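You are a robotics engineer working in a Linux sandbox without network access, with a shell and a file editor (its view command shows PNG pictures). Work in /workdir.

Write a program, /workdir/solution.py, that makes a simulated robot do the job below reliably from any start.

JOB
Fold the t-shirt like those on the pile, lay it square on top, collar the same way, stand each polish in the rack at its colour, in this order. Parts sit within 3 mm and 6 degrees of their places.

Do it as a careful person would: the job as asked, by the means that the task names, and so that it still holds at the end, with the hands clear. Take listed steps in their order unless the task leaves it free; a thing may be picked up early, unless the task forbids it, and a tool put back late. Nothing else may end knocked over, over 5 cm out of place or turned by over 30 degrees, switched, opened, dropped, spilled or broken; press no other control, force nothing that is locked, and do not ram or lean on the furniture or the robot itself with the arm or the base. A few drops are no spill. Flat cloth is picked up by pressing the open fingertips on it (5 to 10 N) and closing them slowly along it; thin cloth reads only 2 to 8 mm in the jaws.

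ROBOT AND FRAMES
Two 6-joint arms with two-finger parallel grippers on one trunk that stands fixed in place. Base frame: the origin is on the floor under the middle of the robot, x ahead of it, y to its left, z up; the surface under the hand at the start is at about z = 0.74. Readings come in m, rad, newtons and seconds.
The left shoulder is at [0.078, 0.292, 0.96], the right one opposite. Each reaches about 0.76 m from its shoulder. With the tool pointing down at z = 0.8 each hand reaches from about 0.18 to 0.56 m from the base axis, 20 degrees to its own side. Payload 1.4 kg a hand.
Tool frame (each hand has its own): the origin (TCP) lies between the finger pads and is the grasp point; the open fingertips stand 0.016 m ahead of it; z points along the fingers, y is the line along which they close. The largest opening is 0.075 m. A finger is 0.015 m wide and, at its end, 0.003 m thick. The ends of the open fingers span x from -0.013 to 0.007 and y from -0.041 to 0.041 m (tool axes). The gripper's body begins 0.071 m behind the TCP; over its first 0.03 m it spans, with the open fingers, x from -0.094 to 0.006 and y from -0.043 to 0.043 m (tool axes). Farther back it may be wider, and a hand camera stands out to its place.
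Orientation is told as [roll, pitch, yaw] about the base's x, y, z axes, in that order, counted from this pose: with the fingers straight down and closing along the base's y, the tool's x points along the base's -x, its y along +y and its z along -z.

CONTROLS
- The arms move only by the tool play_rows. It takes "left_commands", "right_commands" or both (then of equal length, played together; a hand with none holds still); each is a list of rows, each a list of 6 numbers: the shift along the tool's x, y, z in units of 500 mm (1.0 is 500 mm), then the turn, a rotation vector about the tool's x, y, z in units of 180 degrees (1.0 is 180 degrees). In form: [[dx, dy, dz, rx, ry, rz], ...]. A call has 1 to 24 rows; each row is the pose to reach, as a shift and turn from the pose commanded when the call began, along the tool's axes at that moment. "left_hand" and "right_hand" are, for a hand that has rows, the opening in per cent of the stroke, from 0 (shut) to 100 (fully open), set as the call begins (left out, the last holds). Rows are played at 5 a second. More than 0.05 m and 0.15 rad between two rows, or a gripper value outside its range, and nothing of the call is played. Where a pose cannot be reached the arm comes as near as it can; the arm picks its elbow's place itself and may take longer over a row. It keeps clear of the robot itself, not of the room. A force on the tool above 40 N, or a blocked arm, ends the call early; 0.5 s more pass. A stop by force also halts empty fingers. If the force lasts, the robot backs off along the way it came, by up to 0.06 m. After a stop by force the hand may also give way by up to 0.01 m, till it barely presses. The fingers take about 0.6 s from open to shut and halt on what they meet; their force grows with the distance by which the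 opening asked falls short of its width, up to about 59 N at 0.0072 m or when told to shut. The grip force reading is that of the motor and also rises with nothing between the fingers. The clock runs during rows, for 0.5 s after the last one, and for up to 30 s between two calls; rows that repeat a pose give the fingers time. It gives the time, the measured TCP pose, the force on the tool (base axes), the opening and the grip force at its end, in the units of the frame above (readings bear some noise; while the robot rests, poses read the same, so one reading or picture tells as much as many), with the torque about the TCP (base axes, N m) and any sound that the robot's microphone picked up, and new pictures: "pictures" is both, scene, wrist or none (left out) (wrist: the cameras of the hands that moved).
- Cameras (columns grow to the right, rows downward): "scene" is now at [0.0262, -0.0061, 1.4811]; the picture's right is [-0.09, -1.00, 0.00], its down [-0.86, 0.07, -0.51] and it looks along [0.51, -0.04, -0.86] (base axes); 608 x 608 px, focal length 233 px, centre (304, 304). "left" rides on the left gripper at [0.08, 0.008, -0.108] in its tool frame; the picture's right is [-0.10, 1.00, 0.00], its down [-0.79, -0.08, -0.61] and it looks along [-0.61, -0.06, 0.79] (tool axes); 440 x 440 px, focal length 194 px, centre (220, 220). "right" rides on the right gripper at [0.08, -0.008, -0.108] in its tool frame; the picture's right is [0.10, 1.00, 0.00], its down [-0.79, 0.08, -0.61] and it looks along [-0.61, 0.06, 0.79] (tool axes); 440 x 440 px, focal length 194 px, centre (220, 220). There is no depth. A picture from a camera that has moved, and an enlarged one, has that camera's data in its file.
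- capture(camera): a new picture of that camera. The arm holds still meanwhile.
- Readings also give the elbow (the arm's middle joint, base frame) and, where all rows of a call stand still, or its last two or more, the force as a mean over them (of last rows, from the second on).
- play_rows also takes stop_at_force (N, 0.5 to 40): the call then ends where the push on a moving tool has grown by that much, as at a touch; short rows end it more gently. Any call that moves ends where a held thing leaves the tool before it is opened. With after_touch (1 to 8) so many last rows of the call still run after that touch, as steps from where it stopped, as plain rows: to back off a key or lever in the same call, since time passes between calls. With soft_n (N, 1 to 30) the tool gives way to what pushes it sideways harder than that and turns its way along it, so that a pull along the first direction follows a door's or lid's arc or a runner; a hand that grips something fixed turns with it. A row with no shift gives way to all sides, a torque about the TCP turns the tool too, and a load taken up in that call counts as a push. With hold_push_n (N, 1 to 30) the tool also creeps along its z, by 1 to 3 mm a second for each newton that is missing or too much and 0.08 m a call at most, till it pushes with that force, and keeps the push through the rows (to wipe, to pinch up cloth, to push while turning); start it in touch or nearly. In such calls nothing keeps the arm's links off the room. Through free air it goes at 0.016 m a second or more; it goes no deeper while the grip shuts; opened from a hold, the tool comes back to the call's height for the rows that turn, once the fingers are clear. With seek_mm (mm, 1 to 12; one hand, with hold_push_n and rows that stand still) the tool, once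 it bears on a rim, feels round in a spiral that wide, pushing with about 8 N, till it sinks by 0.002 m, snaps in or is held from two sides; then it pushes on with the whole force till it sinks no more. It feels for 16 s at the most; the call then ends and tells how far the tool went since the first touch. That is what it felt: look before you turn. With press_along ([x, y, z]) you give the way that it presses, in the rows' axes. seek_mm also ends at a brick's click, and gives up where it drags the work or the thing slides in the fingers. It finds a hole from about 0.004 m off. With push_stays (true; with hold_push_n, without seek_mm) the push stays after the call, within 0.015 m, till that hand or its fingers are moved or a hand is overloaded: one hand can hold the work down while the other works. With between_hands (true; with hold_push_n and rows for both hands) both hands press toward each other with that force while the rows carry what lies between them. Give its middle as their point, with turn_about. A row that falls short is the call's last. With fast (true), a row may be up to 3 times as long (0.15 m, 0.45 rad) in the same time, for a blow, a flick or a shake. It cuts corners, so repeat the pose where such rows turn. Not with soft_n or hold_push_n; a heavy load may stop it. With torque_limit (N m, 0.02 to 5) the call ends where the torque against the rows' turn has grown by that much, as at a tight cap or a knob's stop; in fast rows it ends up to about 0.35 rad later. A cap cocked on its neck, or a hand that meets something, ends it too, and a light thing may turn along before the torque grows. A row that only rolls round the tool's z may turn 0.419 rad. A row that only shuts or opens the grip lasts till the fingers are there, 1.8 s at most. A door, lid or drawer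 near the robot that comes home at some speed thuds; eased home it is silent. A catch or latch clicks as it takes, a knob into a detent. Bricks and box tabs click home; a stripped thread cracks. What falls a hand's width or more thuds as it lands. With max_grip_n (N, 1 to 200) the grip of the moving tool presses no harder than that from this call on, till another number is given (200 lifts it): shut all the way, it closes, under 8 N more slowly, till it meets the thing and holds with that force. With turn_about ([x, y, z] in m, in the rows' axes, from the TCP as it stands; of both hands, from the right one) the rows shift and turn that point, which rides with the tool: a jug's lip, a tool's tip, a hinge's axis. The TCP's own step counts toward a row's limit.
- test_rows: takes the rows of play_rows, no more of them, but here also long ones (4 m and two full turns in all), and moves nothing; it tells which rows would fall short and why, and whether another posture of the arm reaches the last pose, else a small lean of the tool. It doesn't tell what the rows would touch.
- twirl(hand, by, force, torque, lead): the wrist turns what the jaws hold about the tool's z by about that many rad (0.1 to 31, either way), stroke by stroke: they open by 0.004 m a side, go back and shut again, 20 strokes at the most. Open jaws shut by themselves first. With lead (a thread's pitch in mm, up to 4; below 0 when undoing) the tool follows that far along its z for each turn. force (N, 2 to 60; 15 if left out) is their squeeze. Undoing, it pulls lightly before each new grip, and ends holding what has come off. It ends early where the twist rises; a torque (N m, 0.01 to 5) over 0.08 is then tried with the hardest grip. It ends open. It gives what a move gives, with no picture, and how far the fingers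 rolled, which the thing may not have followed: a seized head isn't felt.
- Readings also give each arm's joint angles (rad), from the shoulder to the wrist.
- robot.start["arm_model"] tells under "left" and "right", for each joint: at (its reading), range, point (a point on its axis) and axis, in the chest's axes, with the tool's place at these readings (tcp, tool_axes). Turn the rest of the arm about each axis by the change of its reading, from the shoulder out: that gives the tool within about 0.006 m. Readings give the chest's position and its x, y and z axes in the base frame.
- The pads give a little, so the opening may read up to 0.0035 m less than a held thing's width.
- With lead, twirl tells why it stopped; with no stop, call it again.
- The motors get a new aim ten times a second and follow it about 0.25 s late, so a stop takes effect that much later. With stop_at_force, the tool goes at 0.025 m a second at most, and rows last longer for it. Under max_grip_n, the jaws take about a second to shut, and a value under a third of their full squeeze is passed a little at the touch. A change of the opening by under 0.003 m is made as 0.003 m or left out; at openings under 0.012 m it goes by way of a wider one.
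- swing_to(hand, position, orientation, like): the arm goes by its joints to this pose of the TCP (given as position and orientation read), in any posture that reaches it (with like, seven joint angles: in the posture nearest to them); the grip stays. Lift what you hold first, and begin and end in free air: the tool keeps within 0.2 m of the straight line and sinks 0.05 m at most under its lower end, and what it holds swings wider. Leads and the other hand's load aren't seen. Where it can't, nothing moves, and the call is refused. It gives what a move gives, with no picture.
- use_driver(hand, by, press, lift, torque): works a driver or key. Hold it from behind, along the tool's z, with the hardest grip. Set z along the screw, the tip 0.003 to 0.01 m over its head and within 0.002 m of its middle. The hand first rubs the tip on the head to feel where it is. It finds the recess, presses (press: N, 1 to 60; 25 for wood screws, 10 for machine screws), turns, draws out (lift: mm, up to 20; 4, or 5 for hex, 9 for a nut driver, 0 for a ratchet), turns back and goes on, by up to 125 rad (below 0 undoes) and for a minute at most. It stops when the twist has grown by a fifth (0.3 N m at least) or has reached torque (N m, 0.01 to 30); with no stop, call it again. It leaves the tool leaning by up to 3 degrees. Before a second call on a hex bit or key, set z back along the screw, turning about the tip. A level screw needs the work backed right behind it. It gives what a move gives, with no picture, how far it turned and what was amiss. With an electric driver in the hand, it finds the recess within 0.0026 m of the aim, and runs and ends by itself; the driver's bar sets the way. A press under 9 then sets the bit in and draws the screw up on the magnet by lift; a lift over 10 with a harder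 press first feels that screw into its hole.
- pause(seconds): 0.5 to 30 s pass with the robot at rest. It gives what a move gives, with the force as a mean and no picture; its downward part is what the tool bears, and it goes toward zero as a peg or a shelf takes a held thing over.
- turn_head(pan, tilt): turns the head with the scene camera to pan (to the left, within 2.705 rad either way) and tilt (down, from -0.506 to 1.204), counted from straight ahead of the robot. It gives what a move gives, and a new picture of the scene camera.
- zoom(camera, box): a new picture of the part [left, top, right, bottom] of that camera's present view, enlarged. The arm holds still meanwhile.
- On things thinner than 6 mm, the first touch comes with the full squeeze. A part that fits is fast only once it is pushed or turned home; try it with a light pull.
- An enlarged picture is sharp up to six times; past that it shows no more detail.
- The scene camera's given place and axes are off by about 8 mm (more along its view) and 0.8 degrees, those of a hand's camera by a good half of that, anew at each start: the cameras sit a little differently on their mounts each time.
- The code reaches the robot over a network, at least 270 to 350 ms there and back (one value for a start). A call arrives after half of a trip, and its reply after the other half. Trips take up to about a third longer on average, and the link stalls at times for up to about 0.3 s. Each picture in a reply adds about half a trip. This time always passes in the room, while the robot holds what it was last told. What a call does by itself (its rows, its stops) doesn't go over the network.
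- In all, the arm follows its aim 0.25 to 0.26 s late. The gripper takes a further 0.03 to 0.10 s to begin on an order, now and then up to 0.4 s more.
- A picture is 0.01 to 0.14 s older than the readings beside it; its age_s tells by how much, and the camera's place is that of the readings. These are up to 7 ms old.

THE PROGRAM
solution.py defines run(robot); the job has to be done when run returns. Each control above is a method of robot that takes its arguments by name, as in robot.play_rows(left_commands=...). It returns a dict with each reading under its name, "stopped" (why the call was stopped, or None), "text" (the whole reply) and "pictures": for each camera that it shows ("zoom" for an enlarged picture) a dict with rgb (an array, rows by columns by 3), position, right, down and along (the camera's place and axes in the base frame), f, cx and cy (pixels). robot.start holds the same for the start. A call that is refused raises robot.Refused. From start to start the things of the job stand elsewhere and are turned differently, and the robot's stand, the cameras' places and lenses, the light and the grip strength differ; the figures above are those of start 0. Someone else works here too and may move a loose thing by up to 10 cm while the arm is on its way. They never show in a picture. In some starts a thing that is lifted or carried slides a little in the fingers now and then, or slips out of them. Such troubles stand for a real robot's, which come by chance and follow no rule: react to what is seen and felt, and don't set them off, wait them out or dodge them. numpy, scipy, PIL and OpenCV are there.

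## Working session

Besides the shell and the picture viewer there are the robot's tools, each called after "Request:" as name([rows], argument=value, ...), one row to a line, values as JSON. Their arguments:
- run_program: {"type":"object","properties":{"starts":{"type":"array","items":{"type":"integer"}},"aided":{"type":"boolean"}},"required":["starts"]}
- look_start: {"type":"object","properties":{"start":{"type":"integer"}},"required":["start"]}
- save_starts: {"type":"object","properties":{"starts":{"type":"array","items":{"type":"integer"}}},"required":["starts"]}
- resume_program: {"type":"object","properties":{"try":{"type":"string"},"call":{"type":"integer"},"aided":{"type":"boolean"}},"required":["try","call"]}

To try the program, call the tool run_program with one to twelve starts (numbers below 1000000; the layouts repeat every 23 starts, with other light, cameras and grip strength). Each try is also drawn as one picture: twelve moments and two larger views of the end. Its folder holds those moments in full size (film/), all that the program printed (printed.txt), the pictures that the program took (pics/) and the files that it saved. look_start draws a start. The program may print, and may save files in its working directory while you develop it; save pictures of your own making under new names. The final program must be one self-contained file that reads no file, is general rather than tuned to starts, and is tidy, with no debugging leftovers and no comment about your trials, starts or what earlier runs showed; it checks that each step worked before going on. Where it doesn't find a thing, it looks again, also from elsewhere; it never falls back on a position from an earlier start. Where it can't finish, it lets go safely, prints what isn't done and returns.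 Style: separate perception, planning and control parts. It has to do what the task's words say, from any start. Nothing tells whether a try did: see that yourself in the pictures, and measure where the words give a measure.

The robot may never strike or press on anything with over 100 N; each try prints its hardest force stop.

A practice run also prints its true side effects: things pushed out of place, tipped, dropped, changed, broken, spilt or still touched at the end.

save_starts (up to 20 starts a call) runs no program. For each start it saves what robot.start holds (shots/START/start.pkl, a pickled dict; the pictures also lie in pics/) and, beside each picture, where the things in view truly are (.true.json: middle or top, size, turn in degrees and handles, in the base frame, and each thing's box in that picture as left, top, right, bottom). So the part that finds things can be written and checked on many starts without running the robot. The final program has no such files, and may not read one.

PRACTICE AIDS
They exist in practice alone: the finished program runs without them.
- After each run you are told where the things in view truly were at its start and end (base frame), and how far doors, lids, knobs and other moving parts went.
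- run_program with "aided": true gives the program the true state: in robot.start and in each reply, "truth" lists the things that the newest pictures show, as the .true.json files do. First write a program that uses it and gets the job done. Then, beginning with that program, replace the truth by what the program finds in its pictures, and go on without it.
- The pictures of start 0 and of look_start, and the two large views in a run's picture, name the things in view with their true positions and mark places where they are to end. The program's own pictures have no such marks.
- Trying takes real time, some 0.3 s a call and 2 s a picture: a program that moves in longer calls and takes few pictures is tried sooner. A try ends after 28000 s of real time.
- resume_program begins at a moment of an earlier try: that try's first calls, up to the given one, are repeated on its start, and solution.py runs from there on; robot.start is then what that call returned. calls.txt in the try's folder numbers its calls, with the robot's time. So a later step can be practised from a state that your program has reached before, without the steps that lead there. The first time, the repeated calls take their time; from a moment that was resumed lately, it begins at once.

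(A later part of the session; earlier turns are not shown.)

```bash
cd /workdir && cat src/b_polish.py src/c_polish.py
```

```text
RACK_TOP, RACK_SIZE = TABLE + 0.02, np.array([0.15, 0.11])
HOLES = np.array([(0.05, 0.032), (0.0, 0.032), (-0.05, 0.032), (0.025, -0.0202), (-0.025, -0.0202)])
DOTS, HOLE_RADIUS, HOLE_DEPTH, DOT_RADIUS = HOLES - (0.0, 0.0225), 0.0126, 0.01, 0.006
BOTTLE_HEIGHT, BOTTLE_RADIUS, CAP_RADIUS, LABEL = 0.052, 0.012, 0.0075, (0.0118, 0.0212)
BOTTLE_SPREAD = np.array([0.003, 0.003, 0.003, 0.025, 0.025, 0.0])
POLISH_AREA = Frame((0.48, 0.25), 0), 0.34, 0.33


def hue(colours):
    return normalised(np.nan_to_num(colours, nan=1.0) + np.float32(0.05))


def peaks(scores, apart, least):
    """The cells of a map that are the highest within so many cells, the highest first."""
    cells = np.argwhere((scores == ndimage.maximum_filter(scores, 2 * apart + 1)) & (scores > least))
    return [tuple(cell) for cell in sorted(cells, key=lambda cell: -scores[tuple(cell)])]


def spot_kernel(spots, radius, angle, step):
    """A filter that takes the mean over round spots on the rack, turned by angle."""
    reach = int(0.09 / step)
    kernel = np.zeros((2 * reach + 1,) * 2, np.float32)
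    for row, column in np.rint(Frame((0, 0), angle).to_base(spots) / step).astype(int) + reach:
        cv2.circle(kernel, (int(column), int(row)), round(radius / step), 1, -1)
    return kernel / kernel.sum()


def search_rack(picture, area, last):
    """The frame in which holes and dots stand out from the wood in the rack's pattern, and how well they do.
    As bottles hide the pattern, the frame in which the rack was last seen is favoured."""
    step = 0.002
    places = grid(*area, step)
    colours = np.nan_to_num(picture.colours(at_height(places, RACK_TOP)), nan=1.0)
    wood = cv2.medianBlur(np.clip(128 * colours, 0, 255).astype(np.uint8), 25) / np.float32(128)
    painted = np.minimum(length(hue(colours) - hue(wood)) / 0.12, 1)
    unlike = np.maximum(painted, np.clip(3 - 3 * length(colours) / (length(wood) + 0.01), 0, 1))
    bare = np.r_[HOLES + (0.025, 0), HOLES - (0.025, 0), DOTS + (0.013, 0), DOTS - (0.013, 0)]
    found = []
    for angle in range(0, 360, 4):
        scores = (cv2.filter2D(painted, -1, 0.5 * spot_kernel(DOTS, 0.003, angle, step))
                  + cv2.filter2D(unlike, -1, 0.5 * spot_kernel(HOLES, 0.009, angle, step) - spot_kernel(bare, 0.002, angle, step)))
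        if last and abs(wrap(angle - last.angle)) < 10:
            scores += 0.2 * (length(places - last.origin) < 0.012)
        cell = np.unravel_index(scores.argmax(), scores.shape)
        found.append((Frame(places[cell], angle + area[0].angle), scores[cell]))
    return max(found, key=lambda pair: pair[1])


def rings(middles, radius, angles):
    """Points on level circles, with the tangent at each."""
    points = np.reshape(middles, (-1, 1, 3)) + at_height(radius * unit(angles), 0.0)
    return points.reshape(-1, 3), np.tile(at_height(unit(angles + 90), 0.0), (len(points), 1))


def joined(parts):
    return tuple(np.concatenate(column) for column in zip(*parts))


def rack_outline(sides=False):
    """Points and tangents on the rims of the holes and dots, and if asked on the edges of the rack's top."""
    points, normals = outline_points(RACK_SIZE / 2 * [(1, 1), (-1, 1), (-1, -1), (1, -1)], 0.007, 0.01)
    return joined([rings(at_height(HOLES, 0.0), HOLE_RADIUS, np.arange(0, 360, 12)),
                   rings(at_height(DOTS, 0.0007), DOT_RADIUS, np.arange(0, 360, 15))]
                  + [(at_height(points, 0.0), np.cross(UP, at_height(normals, 0.0)))] * sides)


def bottle_outline(viewpoint):
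    """The edges of a bottle's foot, label and cap, and its sides, as seen from a point in its own axes."""
    facing, label = bearing(viewpoint), BOTTLE_RADIUS + 0.0003
    parts = [rings(height * UP, radius, facing + np.linspace(-65, 65, count)) for height, radius, count in
             ((0.0004, BOTTLE_RADIUS - 0.0007, 21), (LABEL[0], label, 11), (LABEL[1], label, 11), (0.03, CAP_RADIUS, 11))]
    parts.append(rings(BOTTLE_HEIGHT * UP, CAP_RADIUS - 0.001, facing + np.linspace(135, 225, 7)))
    for radius, heights in ((BOTTLE_RADIUS, (0.003, 0.009)), (label, (0.013, 0.02)), (CAP_RADIUS, (0.032, 0.0355))):
        graze = np.degrees(np.arccos(radius / length(viewpoint[:2])))
        sides, _ = rings(np.outer(np.linspace(*heights, 7), UP), radius, facing + np.array([-graze, graze]))
        parts.append((sides, np.tile(UP, (len(sides), 1))))
    return joined(parts)


def edge_planes(picture, points, tangents, reach):
    """Looks for the edge within reach of each point of an outline.

    Gives which points have one, and the normals of the planes through the camera that touch those edges."""
    rays = points - picture.position
    across = normalised(np.cross(tangents, rays))
    pixel = length(rays).mean() / picture.focal
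    blur, offsets = max(pixel, reach / 6), np.linspace(-1.5 * reach, 1.5 * reach, 61)
    lines = rays[:, None] + offsets[:, None] * across[:, None]
    colours = np.mean([picture.colours(picture.position + lines + along * tangents[:, None])
                       for along in np.linspace(-0.0006, 0.0006, 5)], 0)
    sigma = blur / (offsets[1] - offsets[0])
    slopes = ndimage.gaussian_filter1d(hue(colours) * 2 + np.sqrt(colours), sigma, axis=1, order=1, mode="nearest")
    steps = np.nan_to_num(2.5 * sigma * length(slopes))
    summit = (steps >= ndimage.maximum_filter1d(steps, 5, axis=1)) & (abs(offsets) <= reach) & (steps > 0.025)
    best = (summit * np.sqrt(steps) * np.exp(-0.5 * (offsets / reach) ** 2)).argmax(1)
    rows = np.nonzero(summit.any(1))[0]
    return rows, normalised(np.cross(tangents[rows], lines[rows, best[rows]]))


def fit_outline(picture, pose, outline, spread, reaches):
    """Moves a thing till its outline lies on edges in the picture; spread tells how far it is likely to be off.

    Gives its pose and the share of the outline that was found."""
    def moved(shares):
        return pose[0] + shares[:3] * spread[:3], turned(pose[1], shares[3:] * spread[3:])

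    (points, tangents), shares = outline, np.zeros(6)
    for reach in reaches:
        place, axes = moved(shares)
        rows, planes = edge_planes(picture, place + points @ axes.T, tangents @ axes.T, reach)

        def misses(shares):
            place, axes = moved(shares)
            return ((place + points[rows] @ axes.T - picture.position) * planes).sum(1) / (0.2 * reach)

        def residuals(shares):
            off = misses(shares)
            return np.r_[off / np.sqrt(1 + off ** 2 / 2), shares]

        shares = optimize.least_squares(residuals, shares, max_nfev=12).x
    return moved(shares), np.sum(abs(misses(shares)) < 2) / len(points)


def flat_pose(frame, z):
    return at_height(frame.origin, z), turned(np.eye(3), np.radians(frame.angle) * UP)


def rim_of(rack, hole):
    """The middle of a hole's rim, given the rack's pose."""
    return rack[0] + rack[1] @ np.r_[HOLES[hole], 0.0]


class Rack:
    """The rack's frame, and how much of its outline was seen there."""

    def __init__(self, picture, last=None):
        frame, self.likeness = search_rack(picture, POLISH_AREA, last)
        (place, axes), _ = fit_outline(picture, flat_pose(frame, RACK_TOP), rack_outline(),
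                                       np.array([0.01, 0.01, 0, 0, 0, 0.1]), (0.005, 0.003, 0.002))
        self.frame = Frame(place, bearing(axes[:, 0]))
        self.seats = at_height(self.frame.to_base(HOLES), RACK_TOP - HOLE_DEPTH)
        self.colours = picture.colours(at_height(self.frame.to_base(DOTS), RACK_TOP)[None])[0]

    def covers(self, place, margin=0.0):
        return (abs(self.frame.to_local(place)) < RACK_SIZE / 2 + margin).all(-1)


def find_bottles(picture):
    """The bottles that stand on the table, told by their white caps: the place and the colour of each."""
    places = grid(*POLISH_AREA, 0.002)
    away = unit(bearing(places - picture.position[:2]))

    def seen(beyond, aside, height):
        return picture.colours(at_height(places + beyond * away + aside * away[..., ::-1] * (-1, 1), TABLE + height))

    def white(*where):
        colours = np.nan_to_num(seen(*where))
        return np.clip(6 * (colours[..., 2] - colours[..., 0]), 0, 1) * (colours[..., 0] > 0.7)

    def unlike_table(*where):
        return np.minimum(length(np.nan_to_num(seen(*where), nan=1.0) - 1) / 0.4, 1)

    cap = np.mean([white(0, aside, height) for aside in (-0.0045, 0.0045) for height in (0.036, 0.045, 0.053)], 0)
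    round_cap = np.mean([white(0, -0.0115, 0.048), white(0, 0.0115, 0.048), white(0.008, 0, 0.056)], 0)
    body = np.mean([unlike_table(0, aside, height) for aside in (-0.009, 0.009) for height in (0.004, 0.024)], 0)
    scores = ndimage.gaussian_filter(cap - 0.7 * round_cap + 0.5 * (body - 1), 1)
    shoulder = np.median([seen(-0.011, aside, 0.0255) for aside in (-0.004, 0, 0.004)], 0)
    return [(at_height(places[cell], TABLE), shoulder[cell], scores[cell]) for cell in peaks(scores, 10, 0.55)]


def in_sight(picture, points, balls):
    """Which points are in the picture and not hidden by balls, given as rows of middle and radius."""
    pixels = picture.pixels(points)
    rays, middles = normalised(points - picture.position), balls[:, :3] - picture.position
    hidden = (length(np.cross(rays[:, None], middles)) < balls[:, 3]) & (rays @ middles.T < length(points - picture.position)[:, None])
    return ((pixels > 8) & (pixels < picture.rgb.shape[0] - 8)).all(1) & ~hidden.any(1)


def shifted_onto_edges(picture, pose, outline, shifts):
    """A thing's pose after the one of some shifts that brings most of its outline onto edges in the picture."""
    points, tangents = pose[0] + outline[0] @ pose[1].T, outline[1] @ pose[1].T
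    shades = hue(picture.rgb) * 2 + np.sqrt(picture.rgb)
    along = normalised(picture.pixels(points + 0.001 * tangents) - picture.pixels(points))
    pixels = picture.pixels(points + shifts[:, None]).astype(np.float32)
    right, down = (cv2.remap(ndimage.gaussian_filter(shades, (1.2, 1.2, 0), order + (0,)), pixels, None, cv2.INTER_LINEAR)
                   for order in ((0, 1), (1, 0)))
    strengths = np.minimum(length(right * along[:, 1:] - down * along[:, :1]), 0.03)
    return pose[0] + shifts[strengths.sum(1).argmax()], pose[1]


def shifts_within(reaches, step):
    return np.stack(np.meshgrid(*(step * np.arange(-round(reach / step), round(reach / step) + 1) for reach in reaches)),
                    -1).reshape(-1, 3)


def fit_bottle(picture, pose, reaches):
    """A bottle's pose within reach of a guess in x, y and z, and the share of its outline that was found."""
    outline = bottle_outline((picture.position - pose[0]) @ pose[1])
    ray = normalised(pose[0] + 0.02 * UP - picture.position)
    shifts = shifts_within(reaches, 0.001)
    if reaches[2]:
        shifts = shifts[abs(shifts @ ray) < 0.0006]
    return fit_outline(picture, shifted_onto_edges(picture, pose, outline, shifts), outline, BOTTLE_SPREAD,
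                       (0.002, 0.0012, 0.0006))


def refit_bottle(close_up, pose):
    outline = bottle_outline((close_up.position - pose[0]) @ pose[1])
    return fit_outline(close_up, pose, outline, BOTTLE_SPREAD, (0.003, 0.0015, 0.0006))


def fit_rack(picture, pose, balls, rise):
    """The rack's pose near a guess whose height may be off by rise, and the share that was found of what
    balls leave in sight of it."""
    def outline(pose):
        points, tangents = rack_outline(sides=True)
        seen = in_sight(picture, pose[0] + points @ pose[1].T, balls)
        return points[seen], tangents[seen]

    if len(outline(pose)[0]) < 30:
        return pose, 0.0
    pose = shifted_onto_edges(picture, pose, outline(pose), shifts_within((0.016, 0.016, rise), 0.0015))
    return fit_outline(picture, pose, outline(pose), np.array([0.003, 0.003, rise / 2, 0.02, 0.02, 0.02]), (0.003, 0.002, 0.0012))


def hiding(hand, feet):
    """Balls that cover the fingers and the bottles with these feet."""
    return np.array([np.r_[backed(hand, back)[0], 0.016 + 0.4 * back] for back in (0.01, 0.03, 0.06)]
                    + [np.r_[foot + height * UP, radius] for foot in feet
                       for height, radius in ((0.011, 0.0155), (0.022, 0.0145), (0.035, 0.011), (0.047, 0.012))])


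def bottles_by_colour(picture, rack, colours):
    """Where the foot of each bottle that is seen stands, by the number of its hole."""
    found = find_bottles(picture)[:len(colours) + 2]
    if not found:
        return {}
    unlike = length(hue(colours)[:, None] - hue(np.array([bottle[1] for bottle in found])))
    feet = {}
    for hole, index in zip(*optimize.linear_sum_assignment(unlike - 0.2 * np.array([bottle[2] for bottle in found]))):
        if unlike[hole, index] < 0.2:
            cap = picture.pixels(found[index][0] + 0.044 * UP)
            seated, on_top = (at_height(picture.on_level(cap, z + 0.044), z) for z in (RACK_TOP - HOLE_DEPTH, RACK_TOP))
            feet[hole] = (seated if length(rack.seats - seated).min() < 0.007
                          else on_top if rack.covers(on_top) else found[index][0])
    return feet



class Reacher:
    """Plans how the left hand holds a bottle by its cap: leaning enough to reach, and clear of other things."""
    OPENING, RELEASE, GRIP_HEIGHT, PAD, CARRY = 0.04, 0.025, 0.045, np.array([-0.001, 0.0, -0.01]), 0.075
    LEANS, TURNS, SPAN = np.arange(14, 59, 2.0), np.arange(-100, 101, 10.0), 0.503
    SIDING = Frame((0.4, 0.35), 0), 0.09, 0.1
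    CAMERA = np.array([(x, 0.0, -0.11) for x in (0.0, 0.02, 0.04)]
                      + [LENS + (0.79 * up + 0.61 * back, 0.008 + y, 0.61 * up - 0.79 * back)
                         for up in (-0.022, 0, 0.022) for y in (-0.022, 0, 0.022) for back in (-0.002, 0.026)])

    def __init__(self, arm, rack):
        self.arm, self.rack = arm, rack

    @classmethod
    def pose(cls, base, heading, lean):
        """The hand's pose on a bottle that stands at base."""
        axes = attitude(heading, np.asarray(lean)[..., None] * unit(heading))
        return base + cls.GRIP_HEIGHT * UP - axes @ cls.PAD, axes

    def clearance(self, place, axes, opening, bottles):
        """How far the hand keeps from the table, the rack and the bottles that stand at these places."""
        fingers = [(x, side * min(opening / 2 + 0.003 + 0.34 * back, 0.043), -back) for back in np.arange(0, 0.12, 0.015)
                   for x in (0.007, -0.001 - 0.3 * back, -0.009 - 0.65 * back) for side in (-1, 1)]
        points = place[..., None, :] + np.r_[fingers, self.CAMERA] @ np.swapaxes(axes, -1, -2)
        outside = (abs(self.rack.frame.to_local(points)) - RACK_SIZE / 2).max(-1)
        room = 0.008 + np.minimum(points[..., 2] - TABLE, np.maximum(outside, points[..., 2] - RACK_TOP))
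        for bottle in bottles:
            radius = np.where(points[..., 2] > TABLE + 0.04, CAP_RADIUS, BOTTLE_RADIUS)
            room = np.minimum(room, np.maximum(length(points[..., :2] - bottle[:2]) - radius,
                                               points[..., 2] - TABLE - BOTTLE_HEIGHT))
        return room.min(-1)

    def headings(self, base, opening, others):
        """For each lean the best heading of the hand at a bottle's place, and what it costs."""
        leans, turns = np.meshgrid(self.LEANS, self.TURNS, indexing="ij")
        headings = self.arm.bearing(base) + turns
        place, axes = self.pose(base, headings, leans)
        room = self.clearance(place, axes, opening, others)
        if self.rack.covers(base):
            room = np.minimum(room, self.clearance(*self.pose(base + 0.007 * UP, headings, leans + Load.TILT), opening, others))
        costs = 0.002 * abs(turns) + 60 * np.maximum(0, 0.018 - room)
        usable = room > 0.007
        for height, span in ((0, self.SPAN), (0.035, self.SPAN), (self.CARRY, self.SPAN + 0.006)):
            usable &= self.arm.reaches(place + height * UP, axes, span)
        costs[~usable] = np.inf
        return headings[np.arange(len(leans)), costs.argmin(1)], costs.min(1)

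    def move(self, source, goal, others):
        """The cheapest way to take a bottle from source to goal, or None."""
        picks, pick_costs = self.headings(source, self.OPENING, others)
        puts, put_costs = self.headings(goal, self.RELEASE, others)
        costs = pick_costs + put_costs + 0.012 * self.LEANS
        best = costs.argmin()
        return Move(costs[best], self.LEANS[best], picks[best], puts[best], goal) if costs[best] < np.inf else None

    def free_spot(self, source, others):
        """A place on the table that is clear of the shirt, the rack and the other bottles."""
        spots = grid(*self.SIDING, 0.01).reshape(-1, 2)
        room = np.min([length(spots - foot[:2]) for foot in others] + [0.4 * length(spots - self.rack.frame.origin)], 0)
        return at_height(spots[np.argmax(np.minimum(room, 0.1) - 0.02 * length(spots - source[:2]))], TABLE)


Move = collections.namedtuple("Move", "cost lean pick put goal")


class Load:
    """How a bottle sits in the hand: its foot and axes, in the tool's axes."""
    TILT, SHORT = 7, 0.004

    def __init__(self, hand, bottle):
        self.foot, self.axes = (bottle[0] - hand[0]) @ hand[1], hand[1].T @ bottle[1]

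    def bottle(self, hand):
        return hand[0] + hand[1] @ self.foot, hand[1] @ self.axes

    def hand(self, foot, axes):
        """The pose with these axes in which the bottle's foot is at a place."""
        return foot - axes @ self.foot, axes

    def upright(self, axes):
        """The tool's axes, turned if the bottle is clearly aslant in them."""
        tilt = np.cross(axes @ self.axes[:, 2], UP)
        return turned(axes, tilt * (1 - 0.02 / length(tilt))) if length(tilt) > 0.035 else axes

    def scoop(self, arm, rim, axes, direction):
        """Poses that work the bottle into a hole. From above it, the tilted foot dips in with its low edge
        and is drawn against the hole's wall, which centres it: gently, then harder. Last it is righted."""
        def step(short, tilt, swerve, pull, push):
            way = at_height(unit(direction + swerve), 0.0)
            foot = rim - short * self.SHORT * way
            pose = self.hand(foot, turned(axes, np.radians(tilt * self.TILT) * np.cross(UP, way)))
            return arm.pressing(pose, pull * way - push * UP, foot)

        def draw(first, last):
            return [step(max(0, 1 - pull), 1, 35 * np.sin(2 * np.pi * t), pull, 0.9)
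                    for t, pull in zip(np.linspace(1 / 7, 1, 7), np.linspace(first, last, 7))]

        return Scoop(raised(step(1, 1, 0, 0, 0), 0.007), [step(1, 1, 0, 0, push) for push in (0, 0.5, 0.9)] + draw(0.2, 0.9),
                     draw(1.1, 1.8), [step(0, 1 - t, 0, 0.8 * (1 - t), 1 + 1.5 * t) for t in (0.25, 0.5, 0.75, 1, 1)])


Scoop = collections.namedtuple("Scoop", "above gentle harder righting")
```

```bash
cd /workdir && cat src/c_planning.py
```

```text
# ======================================================================================
# Planning
# ======================================================================================
PARKED = {"left": ((0.25, 0.58, 0.93), attitude(56, 5 * unit(56))),
          "right": ((0.16, -0.64, 0.93), attitude(-74, 5 * unit(-74)))}
CALIBRATION_VIEWS = {  # place, heading, tilt and its direction: the shirt is seen from all of them
    "left": [((0.36, 0.05, 0.90), -45, 0, 0), ((0.30, 0.12, 1.05), -40, 12, -40), ((0.33, -0.1, 0.84), 0, 15, -55),
             ((0.5, -0.12, 0.84), -45, 42, -45), ((0.58, 0.05, 0.86), -100, 22, -30)],
    "right": [((0.36, -0.2, 0.90), 20, 0, 0), ((0.45, 0.0, 0.86), -50, 5, 35), ((0.55, -0.1, 0.84), 22, 30, 22),
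              ((0.6, -0.28, 0.86), 90, 15, 0), ((0.30, -0.25, 1.05), 20, 12, 20)]}
POLISH_VIEWS = ((0.26, 0.2, 1.0), 5), ((0.3, 0.45, 1.0), -35)
HALF_FOLD_PLACE = Frame((0.50, -0.065), 72)   # within both hands' reach, as is the pile's place beside it
PILE_STAGE, STAGE_LEEWAY, HOME_LEEWAY = Frame((0.405, -0.348), 82), (0.027, 0.018, 11), (0.018, 0.018, 8)


def by_hand(steps):
    return {hand: [step[hand] for step in steps] for hand in steps[0]}


class HalfFold:
    """Both hands pinch the shirt's waist, lift it so that its halves hang back to back, and lay it down."""
    OPENING, INSET, WAIST_LINE, HANG, TAUT = 0.05, 0.035, 0.245, 0.265, 0.002

    def __init__(self, models, shirt, goal):
        self.models, self.goal = models, goal
        self.line, self.spread = shirt.frame.moved(self.WAIST_LINE), shirt.width / 2 - self.INSET

    def hands(self, line, height, taut=TAUT, lean=0.0, level=False):
        poses = {}
        for hand, side in zip(HANDS, (1, -1)):
            place = at_height(line.point(0, side * (self.spread + taut)), TABLE + height)
            axes = attitude(line.angle - 90, lean * line.ahead * (hand == "right"))
            poses[hand] = self.models[hand].nearest(place, axes, 0.495, level)
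        return poses

    def pinch(self):
        return self.hands(self.line, 0.002, taut=0.0, level=True)

    def vary(self, hands):
        """The grips stay where they are, as the fold depends on them."""

    def lift(self):
        top, start = self.line.moved(0.06), self.goal.moved(PILE_LENGTH / 2 + self.OPENING / 2)
        return by_hand([self.hands(self.line.towards(top, t), 0.03 + 0.27 * t) for t in (0.1, 0.4, 0.7, 1)]
                       + [self.hands(Frame(top.towards(start, t * t).origin, top.towards(start, t).angle), 0.3)
                          for t in np.linspace(0.125, 1, 8)])

    def lay(self):
        return by_hand([self.hands(self.goal.moved(PILE_LENGTH * (0.5 - t) + self.OPENING / 2),
                                   self.HANG + (0.012 - self.HANG) * t, lean=28 * t) for t in np.linspace(0, 1, 9)])

    def leave(self):
        fold = self.goal.moved(self.OPENING / 2 - PILE_LENGTH / 2)
        return by_hand([self.hands(fold.moved(-back), height, lean=28) for back, height in ((0.025, 0.045), (0.04, 0.12))])


class SideFold:
    """Both hands pinch the half-folded shirt along its left fold line and lift it, so that the left
    side hangs behind the rest. Lowered onto the pile in a zigzag, the right side goes under first."""
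    OPENING, LINE, TAUT, HANG, AHEAD = 0.072, 0.11, 0.007, 0.38, 0.01
    LEFT_GRIPS, RIGHT_GRIP, MARGIN = (0.067, 0.08), -0.1, 0.014  # the left hand keeps this far inside the cloth's end
    LEAN, TOE_IN, CANT, SKEW = 20, 20, 3, 7
    BEND, END = np.array([-0.1055, 0.193]), np.array([0.085, 0.015])  # of the zigzag: left of and over the pile's top

    def __init__(self, models, half, pile):
        self.models, self.line, self.pile = models, half.frame.moved(0, self.LINE), pile.moved(self.AHEAD)
        end = half.end_at(self.LINE + FULL_OPENING / 2)
        self.grips = {"left": np.clip(end - self.MARGIN, *self.LEFT_GRIPS), "right": self.RIGHT_GRIP}
        log('GRIP', round(end, 3), self.grips)  #DBG

    def hands(self, line, z, carried=1.0, lean=0.0):
        poses = {}
        for hand, side in zip(HANDS, (1, -1)):
            place = at_height(line.point(self.grips[hand] + side * self.TAUT * (carried > 0)), z)
            heading = line.angle + (180 if hand == "left" else -10 * carried)
            cant = self.CANT if hand == "left" and not carried else 0
            axes = attitude(heading, -side * self.TOE_IN * line.ahead - (lean + cant) * line.left)
            poses[hand] = self.models[hand].nearest(place, axes, 0.503 if hand == "left" else 0.495, not carried)
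        return poses

    def line_at(self, left, done=0.0):
        """The hands' line over the pile. Its stiff, folded end is kept farther out till the last stroke is done."""
        return self.pile.moved(self.grips["left"], left, self.SKEW * (1 - done)).moved(-self.grips["left"])

    def over_pile(self, left, height, done=0.0):
        return self.hands(self.line_at(left, done), PILE_TOP + height, lean=self.LEAN * done)

    def pinch(self):
        """The left hand is canted, so that its outer finger bears hard enough to hold the lower layer too."""
        return self.hands(self.line, TABLE + 0.004, carried=0.0)

    def vary(self, hands):
        """Moves these hands' grips a little farther from the cloth's ends."""
        for hand in hands:
            self.grips[hand] *= 0.88

    def lift(self):
        top, start = self.line.moved(0, -0.08), self.line_at(self.BEND[0] + self.HANG - self.BEND[1])
        rise = PILE_TOP + self.HANG - TABLE
        return by_hand([self.hands(self.line.towards(top, t), TABLE + rise * t, 0.01) for t in (0.1, 0.3, 0.5, 0.7, 0.9)]
                       + [self.hands(top.towards(start, t), TABLE + rise, t) for t in (0.25, 0.5, 0.75, 1)])

    def lay(self):
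        there = [self.BEND + t * (self.HANG - self.BEND[1]) for t in (0.75, 0.5, 0.25, 0)]
        back = [(*(self.BEND + t * (self.END - self.BEND)), t) for t in np.linspace(0.1, 1, 10)]
        return by_hand([self.over_pile(*step) for step in there + back])

    def leave(self):
        return by_hand([self.hands(self.pile.moved(ahead, self.END[0] + out), PILE_TOP + self.END[1] + up, lean=self.LEAN)
                        for ahead, out, up in ((0, 0.012, 0.018), (0.004, 0.022, 0.036), (0.015, 0.024, 0.07), (0.03, 0.024, 0.11))])


class Pusher:
    """Plans how the fingertips push the pile by its lower shirt.

    A steady push moves the pile along an arc, and each arc needs one line of force. Places of the
    pile are rows of x, y and angle here.
    """
    # The straight part of each side: its inward normal, its distance from the middle, and its two ends.
    SIDES = np.array([(-3, 0.121, -0.062, 0.052), (87, 0.104, -0.055, 0.07),
                      (180, 0.114, -0.057, 0.05), (270, 0.098, -0.07, 0.06)])
    LEVER_SQUARED, SLANT, STANDOFF, CLEARANCE, LONGEST, DRAG = 0.008, 13, 0.033, 0.005, 0.15, 1.4
    GRIPPER = np.array([(x, side * (0.003 + 0.34 * back), -back) for back in np.arange(0, 0.071, 0.005)
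                        for x in (0.007, -0.009 - 0.65 * back) for side in (-1, 1)]
                       + [(x, y, -0.087) for x in (0.006, -0.094) for y in (-0.043, 0.043)]
                       + [(x, y, -0.115) for x in (0.06, 0.1) for y in (-0.025, 0.025)])
    BULGES = [LENS] + [(x, y, -0.1) for x in (-0.082, -0.006) for y in (-0.038, 0.038)]  # kept from the robot's plate

    def __init__(self, arm, loaded, table_edge, keep_out=None):
        self.arm, self.table_edge, self.keep_out = arm, table_edge, keep_out
        self.random = np.random.default_rng(0)
        stances = [self.stance(turn, upright + tilt, side_tilt, loaded)
                   for turn, upright in ((180, 0), (90, 19), (-90, 19), (0, 33)) for tilt in (11, 4, 0, -6, -13, -20)
                   for side_tilt in (0, -10, 10, -20, 20, -28, 28, -36, 36, -44, 44)]
        self.stances = sorted((stance for stance in stances if stance.cost < 0.3), key=lambda stance: stance.cost)
        self.costs = np.array([stance.cost for stance in self.stances] + [np.inf])
        self.bulges = np.array([[(stance.offset + stance.axes @ point)[:2] for stance in self.stances]
                                for point in self.BULGES]).transpose(0, 2, 1)
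        self.opened = np.array([stance.opening > 0 for stance in self.stances])
        self.sides = np.c_[self.SIDES, np.zeros(4)]  # with what each has come to cost
        contacts = arm.waist[:2] + np.arange(0.15, 0.75, 0.01)[:, None, None] * unit(0)
        self.reachable = np.stack([arm.reaches(*self.pose(contacts, np.arange(0, 360, 5), stance), 0.492)
                                   for stance in self.stances], -1)

    def stance(self, turn, tilt, side_tilt, loaded):
        """How the hand stands for a push along x: turned, tilted away from the pile and tilted along its side."""
        slope = np.tan(np.radians([tilt, side_tilt]))
        axes = attitude(turn, np.degrees(np.arctan(length(slope))) * slope / (length(slope) + 1e-9))
        points = self.GRIPPER @ axes.T
        height = points[:, 2] - points[:, 2].min() + self.CLEARANCE
        touching = np.where(height < self.CLEARANCE + 0.004, points[:, 0], -1).argmax()
        overhang = points[(height > 0.028) & (height < (0.09 if loaded else 0.045)), 0].max() - points[touching, 0]
        jaws_level = turn % 180 == 0 and side_tilt == 0
        cost = ((30 * max(0, overhang + 0.004) if loaded else 12 * max(0, overhang + 0.001)) + 0.001 * abs(side_tilt)
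                + 0.0003 * abs(tilt) + 0.06 * (not jaws_level) + (height[-8:].min() < 0.02))
        offset = np.r_[-points[touching, 0], 0 if jaws_level else -points[touching, 1], self.CLEARANCE - points[:, 2].min()]
        return Stance(cost, axes, offset, FULL_OPENING * jaws_level)

    @staticmethod
    def pose(contact, normal, stance):
        turn = turned(np.eye(3), np.multiply.outer(np.radians(normal), UP))
        return at_height(contact, TABLE) + turn @ stance.offset, turn @ stance.axes

    @staticmethod
    def along(starts, ends, share):
        """Where the pile is after a share of the arcs from starts to ends."""
        shift, turn = ends[..., :2] - starts[..., :2], wrap(ends[..., 2] - starts[..., 2])
        chord = length(shift) * share * np.sinc(turn * share / 360) / np.sinc(turn / 360)
        return at_height(starts[..., :2] + chord[..., None] * unit(bearing(shift) + turn * (share - 1) / 2),
                         starts[..., 2] + turn * share)

    def lines(self, starts, ends):
        """For each arc: the side that is pushed, the slant of the force, and where along the side it bears."""
        shift, turn = ends[..., :2] - starts[..., :2], wrap(ends[..., 2] - starts[..., 2])
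        direction = bearing(shift) - turn / 2 - starts[..., 2]
        side = self.sides[np.rint(direction / 90).astype(int) % 4]
        slant = wrap(direction - side[..., 0])
        lever = self.LEVER_SQUARED * 2 * np.sin(np.radians(turn / 2)) / (length(shift) + 1e-6)
        return side, slant, -(lever + side[..., 1] * np.sin(np.radians(slant))) / np.cos(np.radians(slant))

    @staticmethod
    def contact(places, side, offset, standoff=0.0):
        normal = places[..., 2] + side[..., 0]
        back = (side[..., 1] + standoff)[..., None] * unit(normal)
        return places[..., :2] - back + offset[..., None] * unit(normal + 90), normal

    @staticmethod
    def straddled(side, offset):
        """Where along a side open jaws stand to bear at an offset."""
        return np.clip(offset, side[..., 2] + 0.03, side[..., 3] - 0.03)

    def usable(self, contact, normal):
        """For each contact, which stances the arm can take there without meeting the robot's plate."""
        out = contact - self.arm.waist[:2]
        usable = self.reachable[np.clip(np.rint(100 * length(out) - 15), 0, 59).astype(int),
                                np.rint((normal - bearing(out)) / 5).astype(int) % 72]
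        near = np.nonzero((contact[:, 0] < 0.36) & usable.any(1))[0]
        usable[near] &= ~at_plate(contact[near, :1] + unit(-normal[near]) @ self.bulges,
                                  contact[near, 1:] + unit(90 - normal[near]) @ self.bulges, TABLE).any(0)
        return usable

    def trespass(self, places, contact):
        """How far the pile comes too near the table's edges, or it or the fingers the shirt."""
        worst = np.maximum(0, np.maximum(self.table_edge + 0.13 - places[:, 0], -0.625 - places[:, 1]))
        if self.keep_out:
            extent = abs(unit(places[:, 2] - self.keep_out.angle)) @ [PILE_LENGTH / 2, PILE_WIDTH / 2]
            worst = np.maximum(worst, self.keep_out.to_local(places)[:, 0] + extent)
            worst = np.maximum(worst, self.keep_out.to_local(contact)[:, 0] + 0.04)
        return worst

    def rated(self, starts, ends):
        """The cost of each arc, and the best stance for it."""
        starts, ends = np.broadcast_arrays(starts, ends)
        costs, choices = np.full(starts.shape[:-1], np.inf), np.zeros(starts.shape[:-1], int)
        side, slant, offset = self.lines(starts, ends)
        room = np.minimum(offset - side[..., 2], side[..., 3] - offset)
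        possible = (abs(slant) < self.SLANT) & (room > 0)
        starts, ends, side, slant, offset, room = (part[possible] for part in (starts, ends, side, slant, offset, room))
        usable, off_limits = True, 0.0
        for share, standoff in ((0, self.STANDOFF), (0, 0), (0.33, 0), (0.67, 0), (1, 0), (1, self.STANDOFF / 2)):
            places = self.along(starts, ends, share)
            contact, normal = self.contact(places, side, offset, standoff)
            middle, _ = self.contact(places, side, self.straddled(side, offset), standoff)
            usable = usable & np.where(self.opened, self.usable(middle, normal), self.usable(contact, normal))
            past_edge = self.table_edge + 0.005 + FULL_OPENING / 2 * abs(unit(normal)[:, 1]) - middle[:, 0]
            off_limits = np.maximum(off_limits, np.maximum(past_edge, self.trespass(places, contact) if share else 0))
        choices[possible] = np.where(usable.any(1), usable.argmax(1), -1)
        costs[possible] = (0.1 + length(ends[:, :2] - starts[:, :2]) + self.costs[choices[possible]] + 10 * off_limits
                           + 0.08 * (slant / self.SLANT) ** 2 + 3 * np.maximum(0, 0.015 - room) + side[:, 4])
        return costs, choices

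    def neighbours(self, place, backwards):
        """Places that one push leads to from a place, or from which one leads there."""
        chord = 0.012 * 25 ** self.random.random(24000)
        others = place + np.c_[chord[:, None] * unit(360 * self.random.random(24000)),
                               600 * chord * self.random.uniform(-1, 1, 24000)]
        return others[(self.rated(others, place) if backwards else self.rated(place, others))[0] < 1]

    def improved(self, here, plans, berth):
        """The cost and the first place of the best plan that is found round some with equally many pushes."""
        for spread in (0.02, 0.012, 0.007, 0.004, 0.002, 0.0):
            miss = berth.miss(plans[:, -1])
            costs = self.rated(np.insert(plans[:, :-1], 0, here, 1), plans)[0].sum(1) + np.where(miss < 0.6, 0.1 * miss, np.inf)
            best = plans[costs.argsort()[:30]]
            steps = self.random.normal(size=(60,) + best.shape) * (spread, spread, 400 * spread)
            plans = np.concatenate([best, *(best + steps * (self.random.random(steps.shape[:-1] + (1,)) < 0.7))])
        return costs.min(), best[0, 0]

    def next_place(self, here, berth):
        """Where the first push of the cheapest plan of up to three leads, or None."""
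        firsts, lasts = self.neighbours(here, False), self.neighbours(berth.middle, True)
        ends = berth.middle + self.random.uniform(-0.6, 0.6, (1000, 1, 3)) * berth.leeway
        halfway = np.concatenate([firsts, lasts, [here]])[:, None]
        detours = np.stack(np.broadcast_arrays(np.r_[firsts[:200], [here]][:, None], np.r_[lasts[:150], [here]]), 2)
        options = [self.improved(here, plans, berth) for plans in (
            ends, np.insert(halfway, 1, berth.middle, 1), np.insert(detours.reshape(-1, 2, 3), 2, berth.middle, 1))]
        cost, place = min(options, key=lambda option: option[0])
        self.last_plan = [round(o[0], 3) for o in options] + [9]  #DBG
        return place if cost < np.inf else None

    def next_push(self, pile, berth):
        """The next push, cut short if it is too long to be foreseen well, or None."""
        there = self.next_place(pile.row, berth)
        if there is None:
            return None
        side, slant, offset = self.lines(pile.row, there)
        stance = self.stances[self.rated(pile.row[None], there)[1][0]]
        sweep = np.hypot(length(there[:2] - pile.origin), np.sqrt(self.LEVER_SQUARED) * np.radians(wrap(there[2] - pile.angle)))
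        share = 1 / np.ceil(sweep / (self.LONGEST + stance.opening * 2))
        places = self.along(pile.row, there, np.linspace(0, share, 2 + int(share * sweep / 0.015)))
        if stance.opening:
            offset = self.straddled(side, offset)
        self.last_plan += [side[0], round(float(slant)), round(float(offset), 3), places[-1]]  #DBG
        poses, clear = (list(zip(*self.pose(*self.contact(places, side, offset, standoff), stance)))
                        for standoff in (0.0, self.STANDOFF))
        braced = self.arm.pressing(poses[0], at_height(self.DRAG * unit(pile.angle + side[0]), 0.0))
        return Push(poses, clear, stance.opening, (braced[0] - poses[0][0])[2], [Frame(place, place[2]) for place in places])

    def learn(self, push, pile):
        """If a push has hardly moved the pile, other sides of it are preferred from now on."""
        start, end = push.outcomes[0], push.outcomes[-1]
        if length(pile.origin - start.origin) < 0.3 * length(end.origin - start.origin):
            self.sides[self.sides[:, 0] == self.lines(start.row, end.row)[0][0], 4] += 0.15


Stance = collections.namedtuple("Stance", "cost axes offset opening")
Push = collections.namedtuple("Push", "poses clear opening lift outcomes")


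class Berth:
    """Where the pile is wanted, with the leeway in x, y and angle."""

    def __init__(self, frame, leeway):
        self.middle, self.leeway = frame.row, np.array(leeway)

    def miss(self, places):
        """How far off places are, as a share of the leeway."""
        return length(wrap(places - self.middle) / self.leeway)


def view_of(arm, place, height, turn):
    """A pose in which the hand's camera looks down on a place from a height above the table, past the fingers."""
    heading = arm.bearing(place) + turn
    for inward in np.arange(0.0, 0.4, 0.02):
        lens = at_height(place - inward * unit(arm.bearing(place)), TABLE + height)
        lean = np.degrees(np.arctan2(inward, height))
        axes = tilted(attitude(heading, -10 * unit(heading)), lean * unit(arm.bearing(place)))
        if arm.reaches(lens - axes @ LENS, axes, 0.49):
            return lens - axes @ LENS, axes
    raise Trouble(f"the {arm.hand} hand cannot get a view of {np.round(place, 2)}")
```

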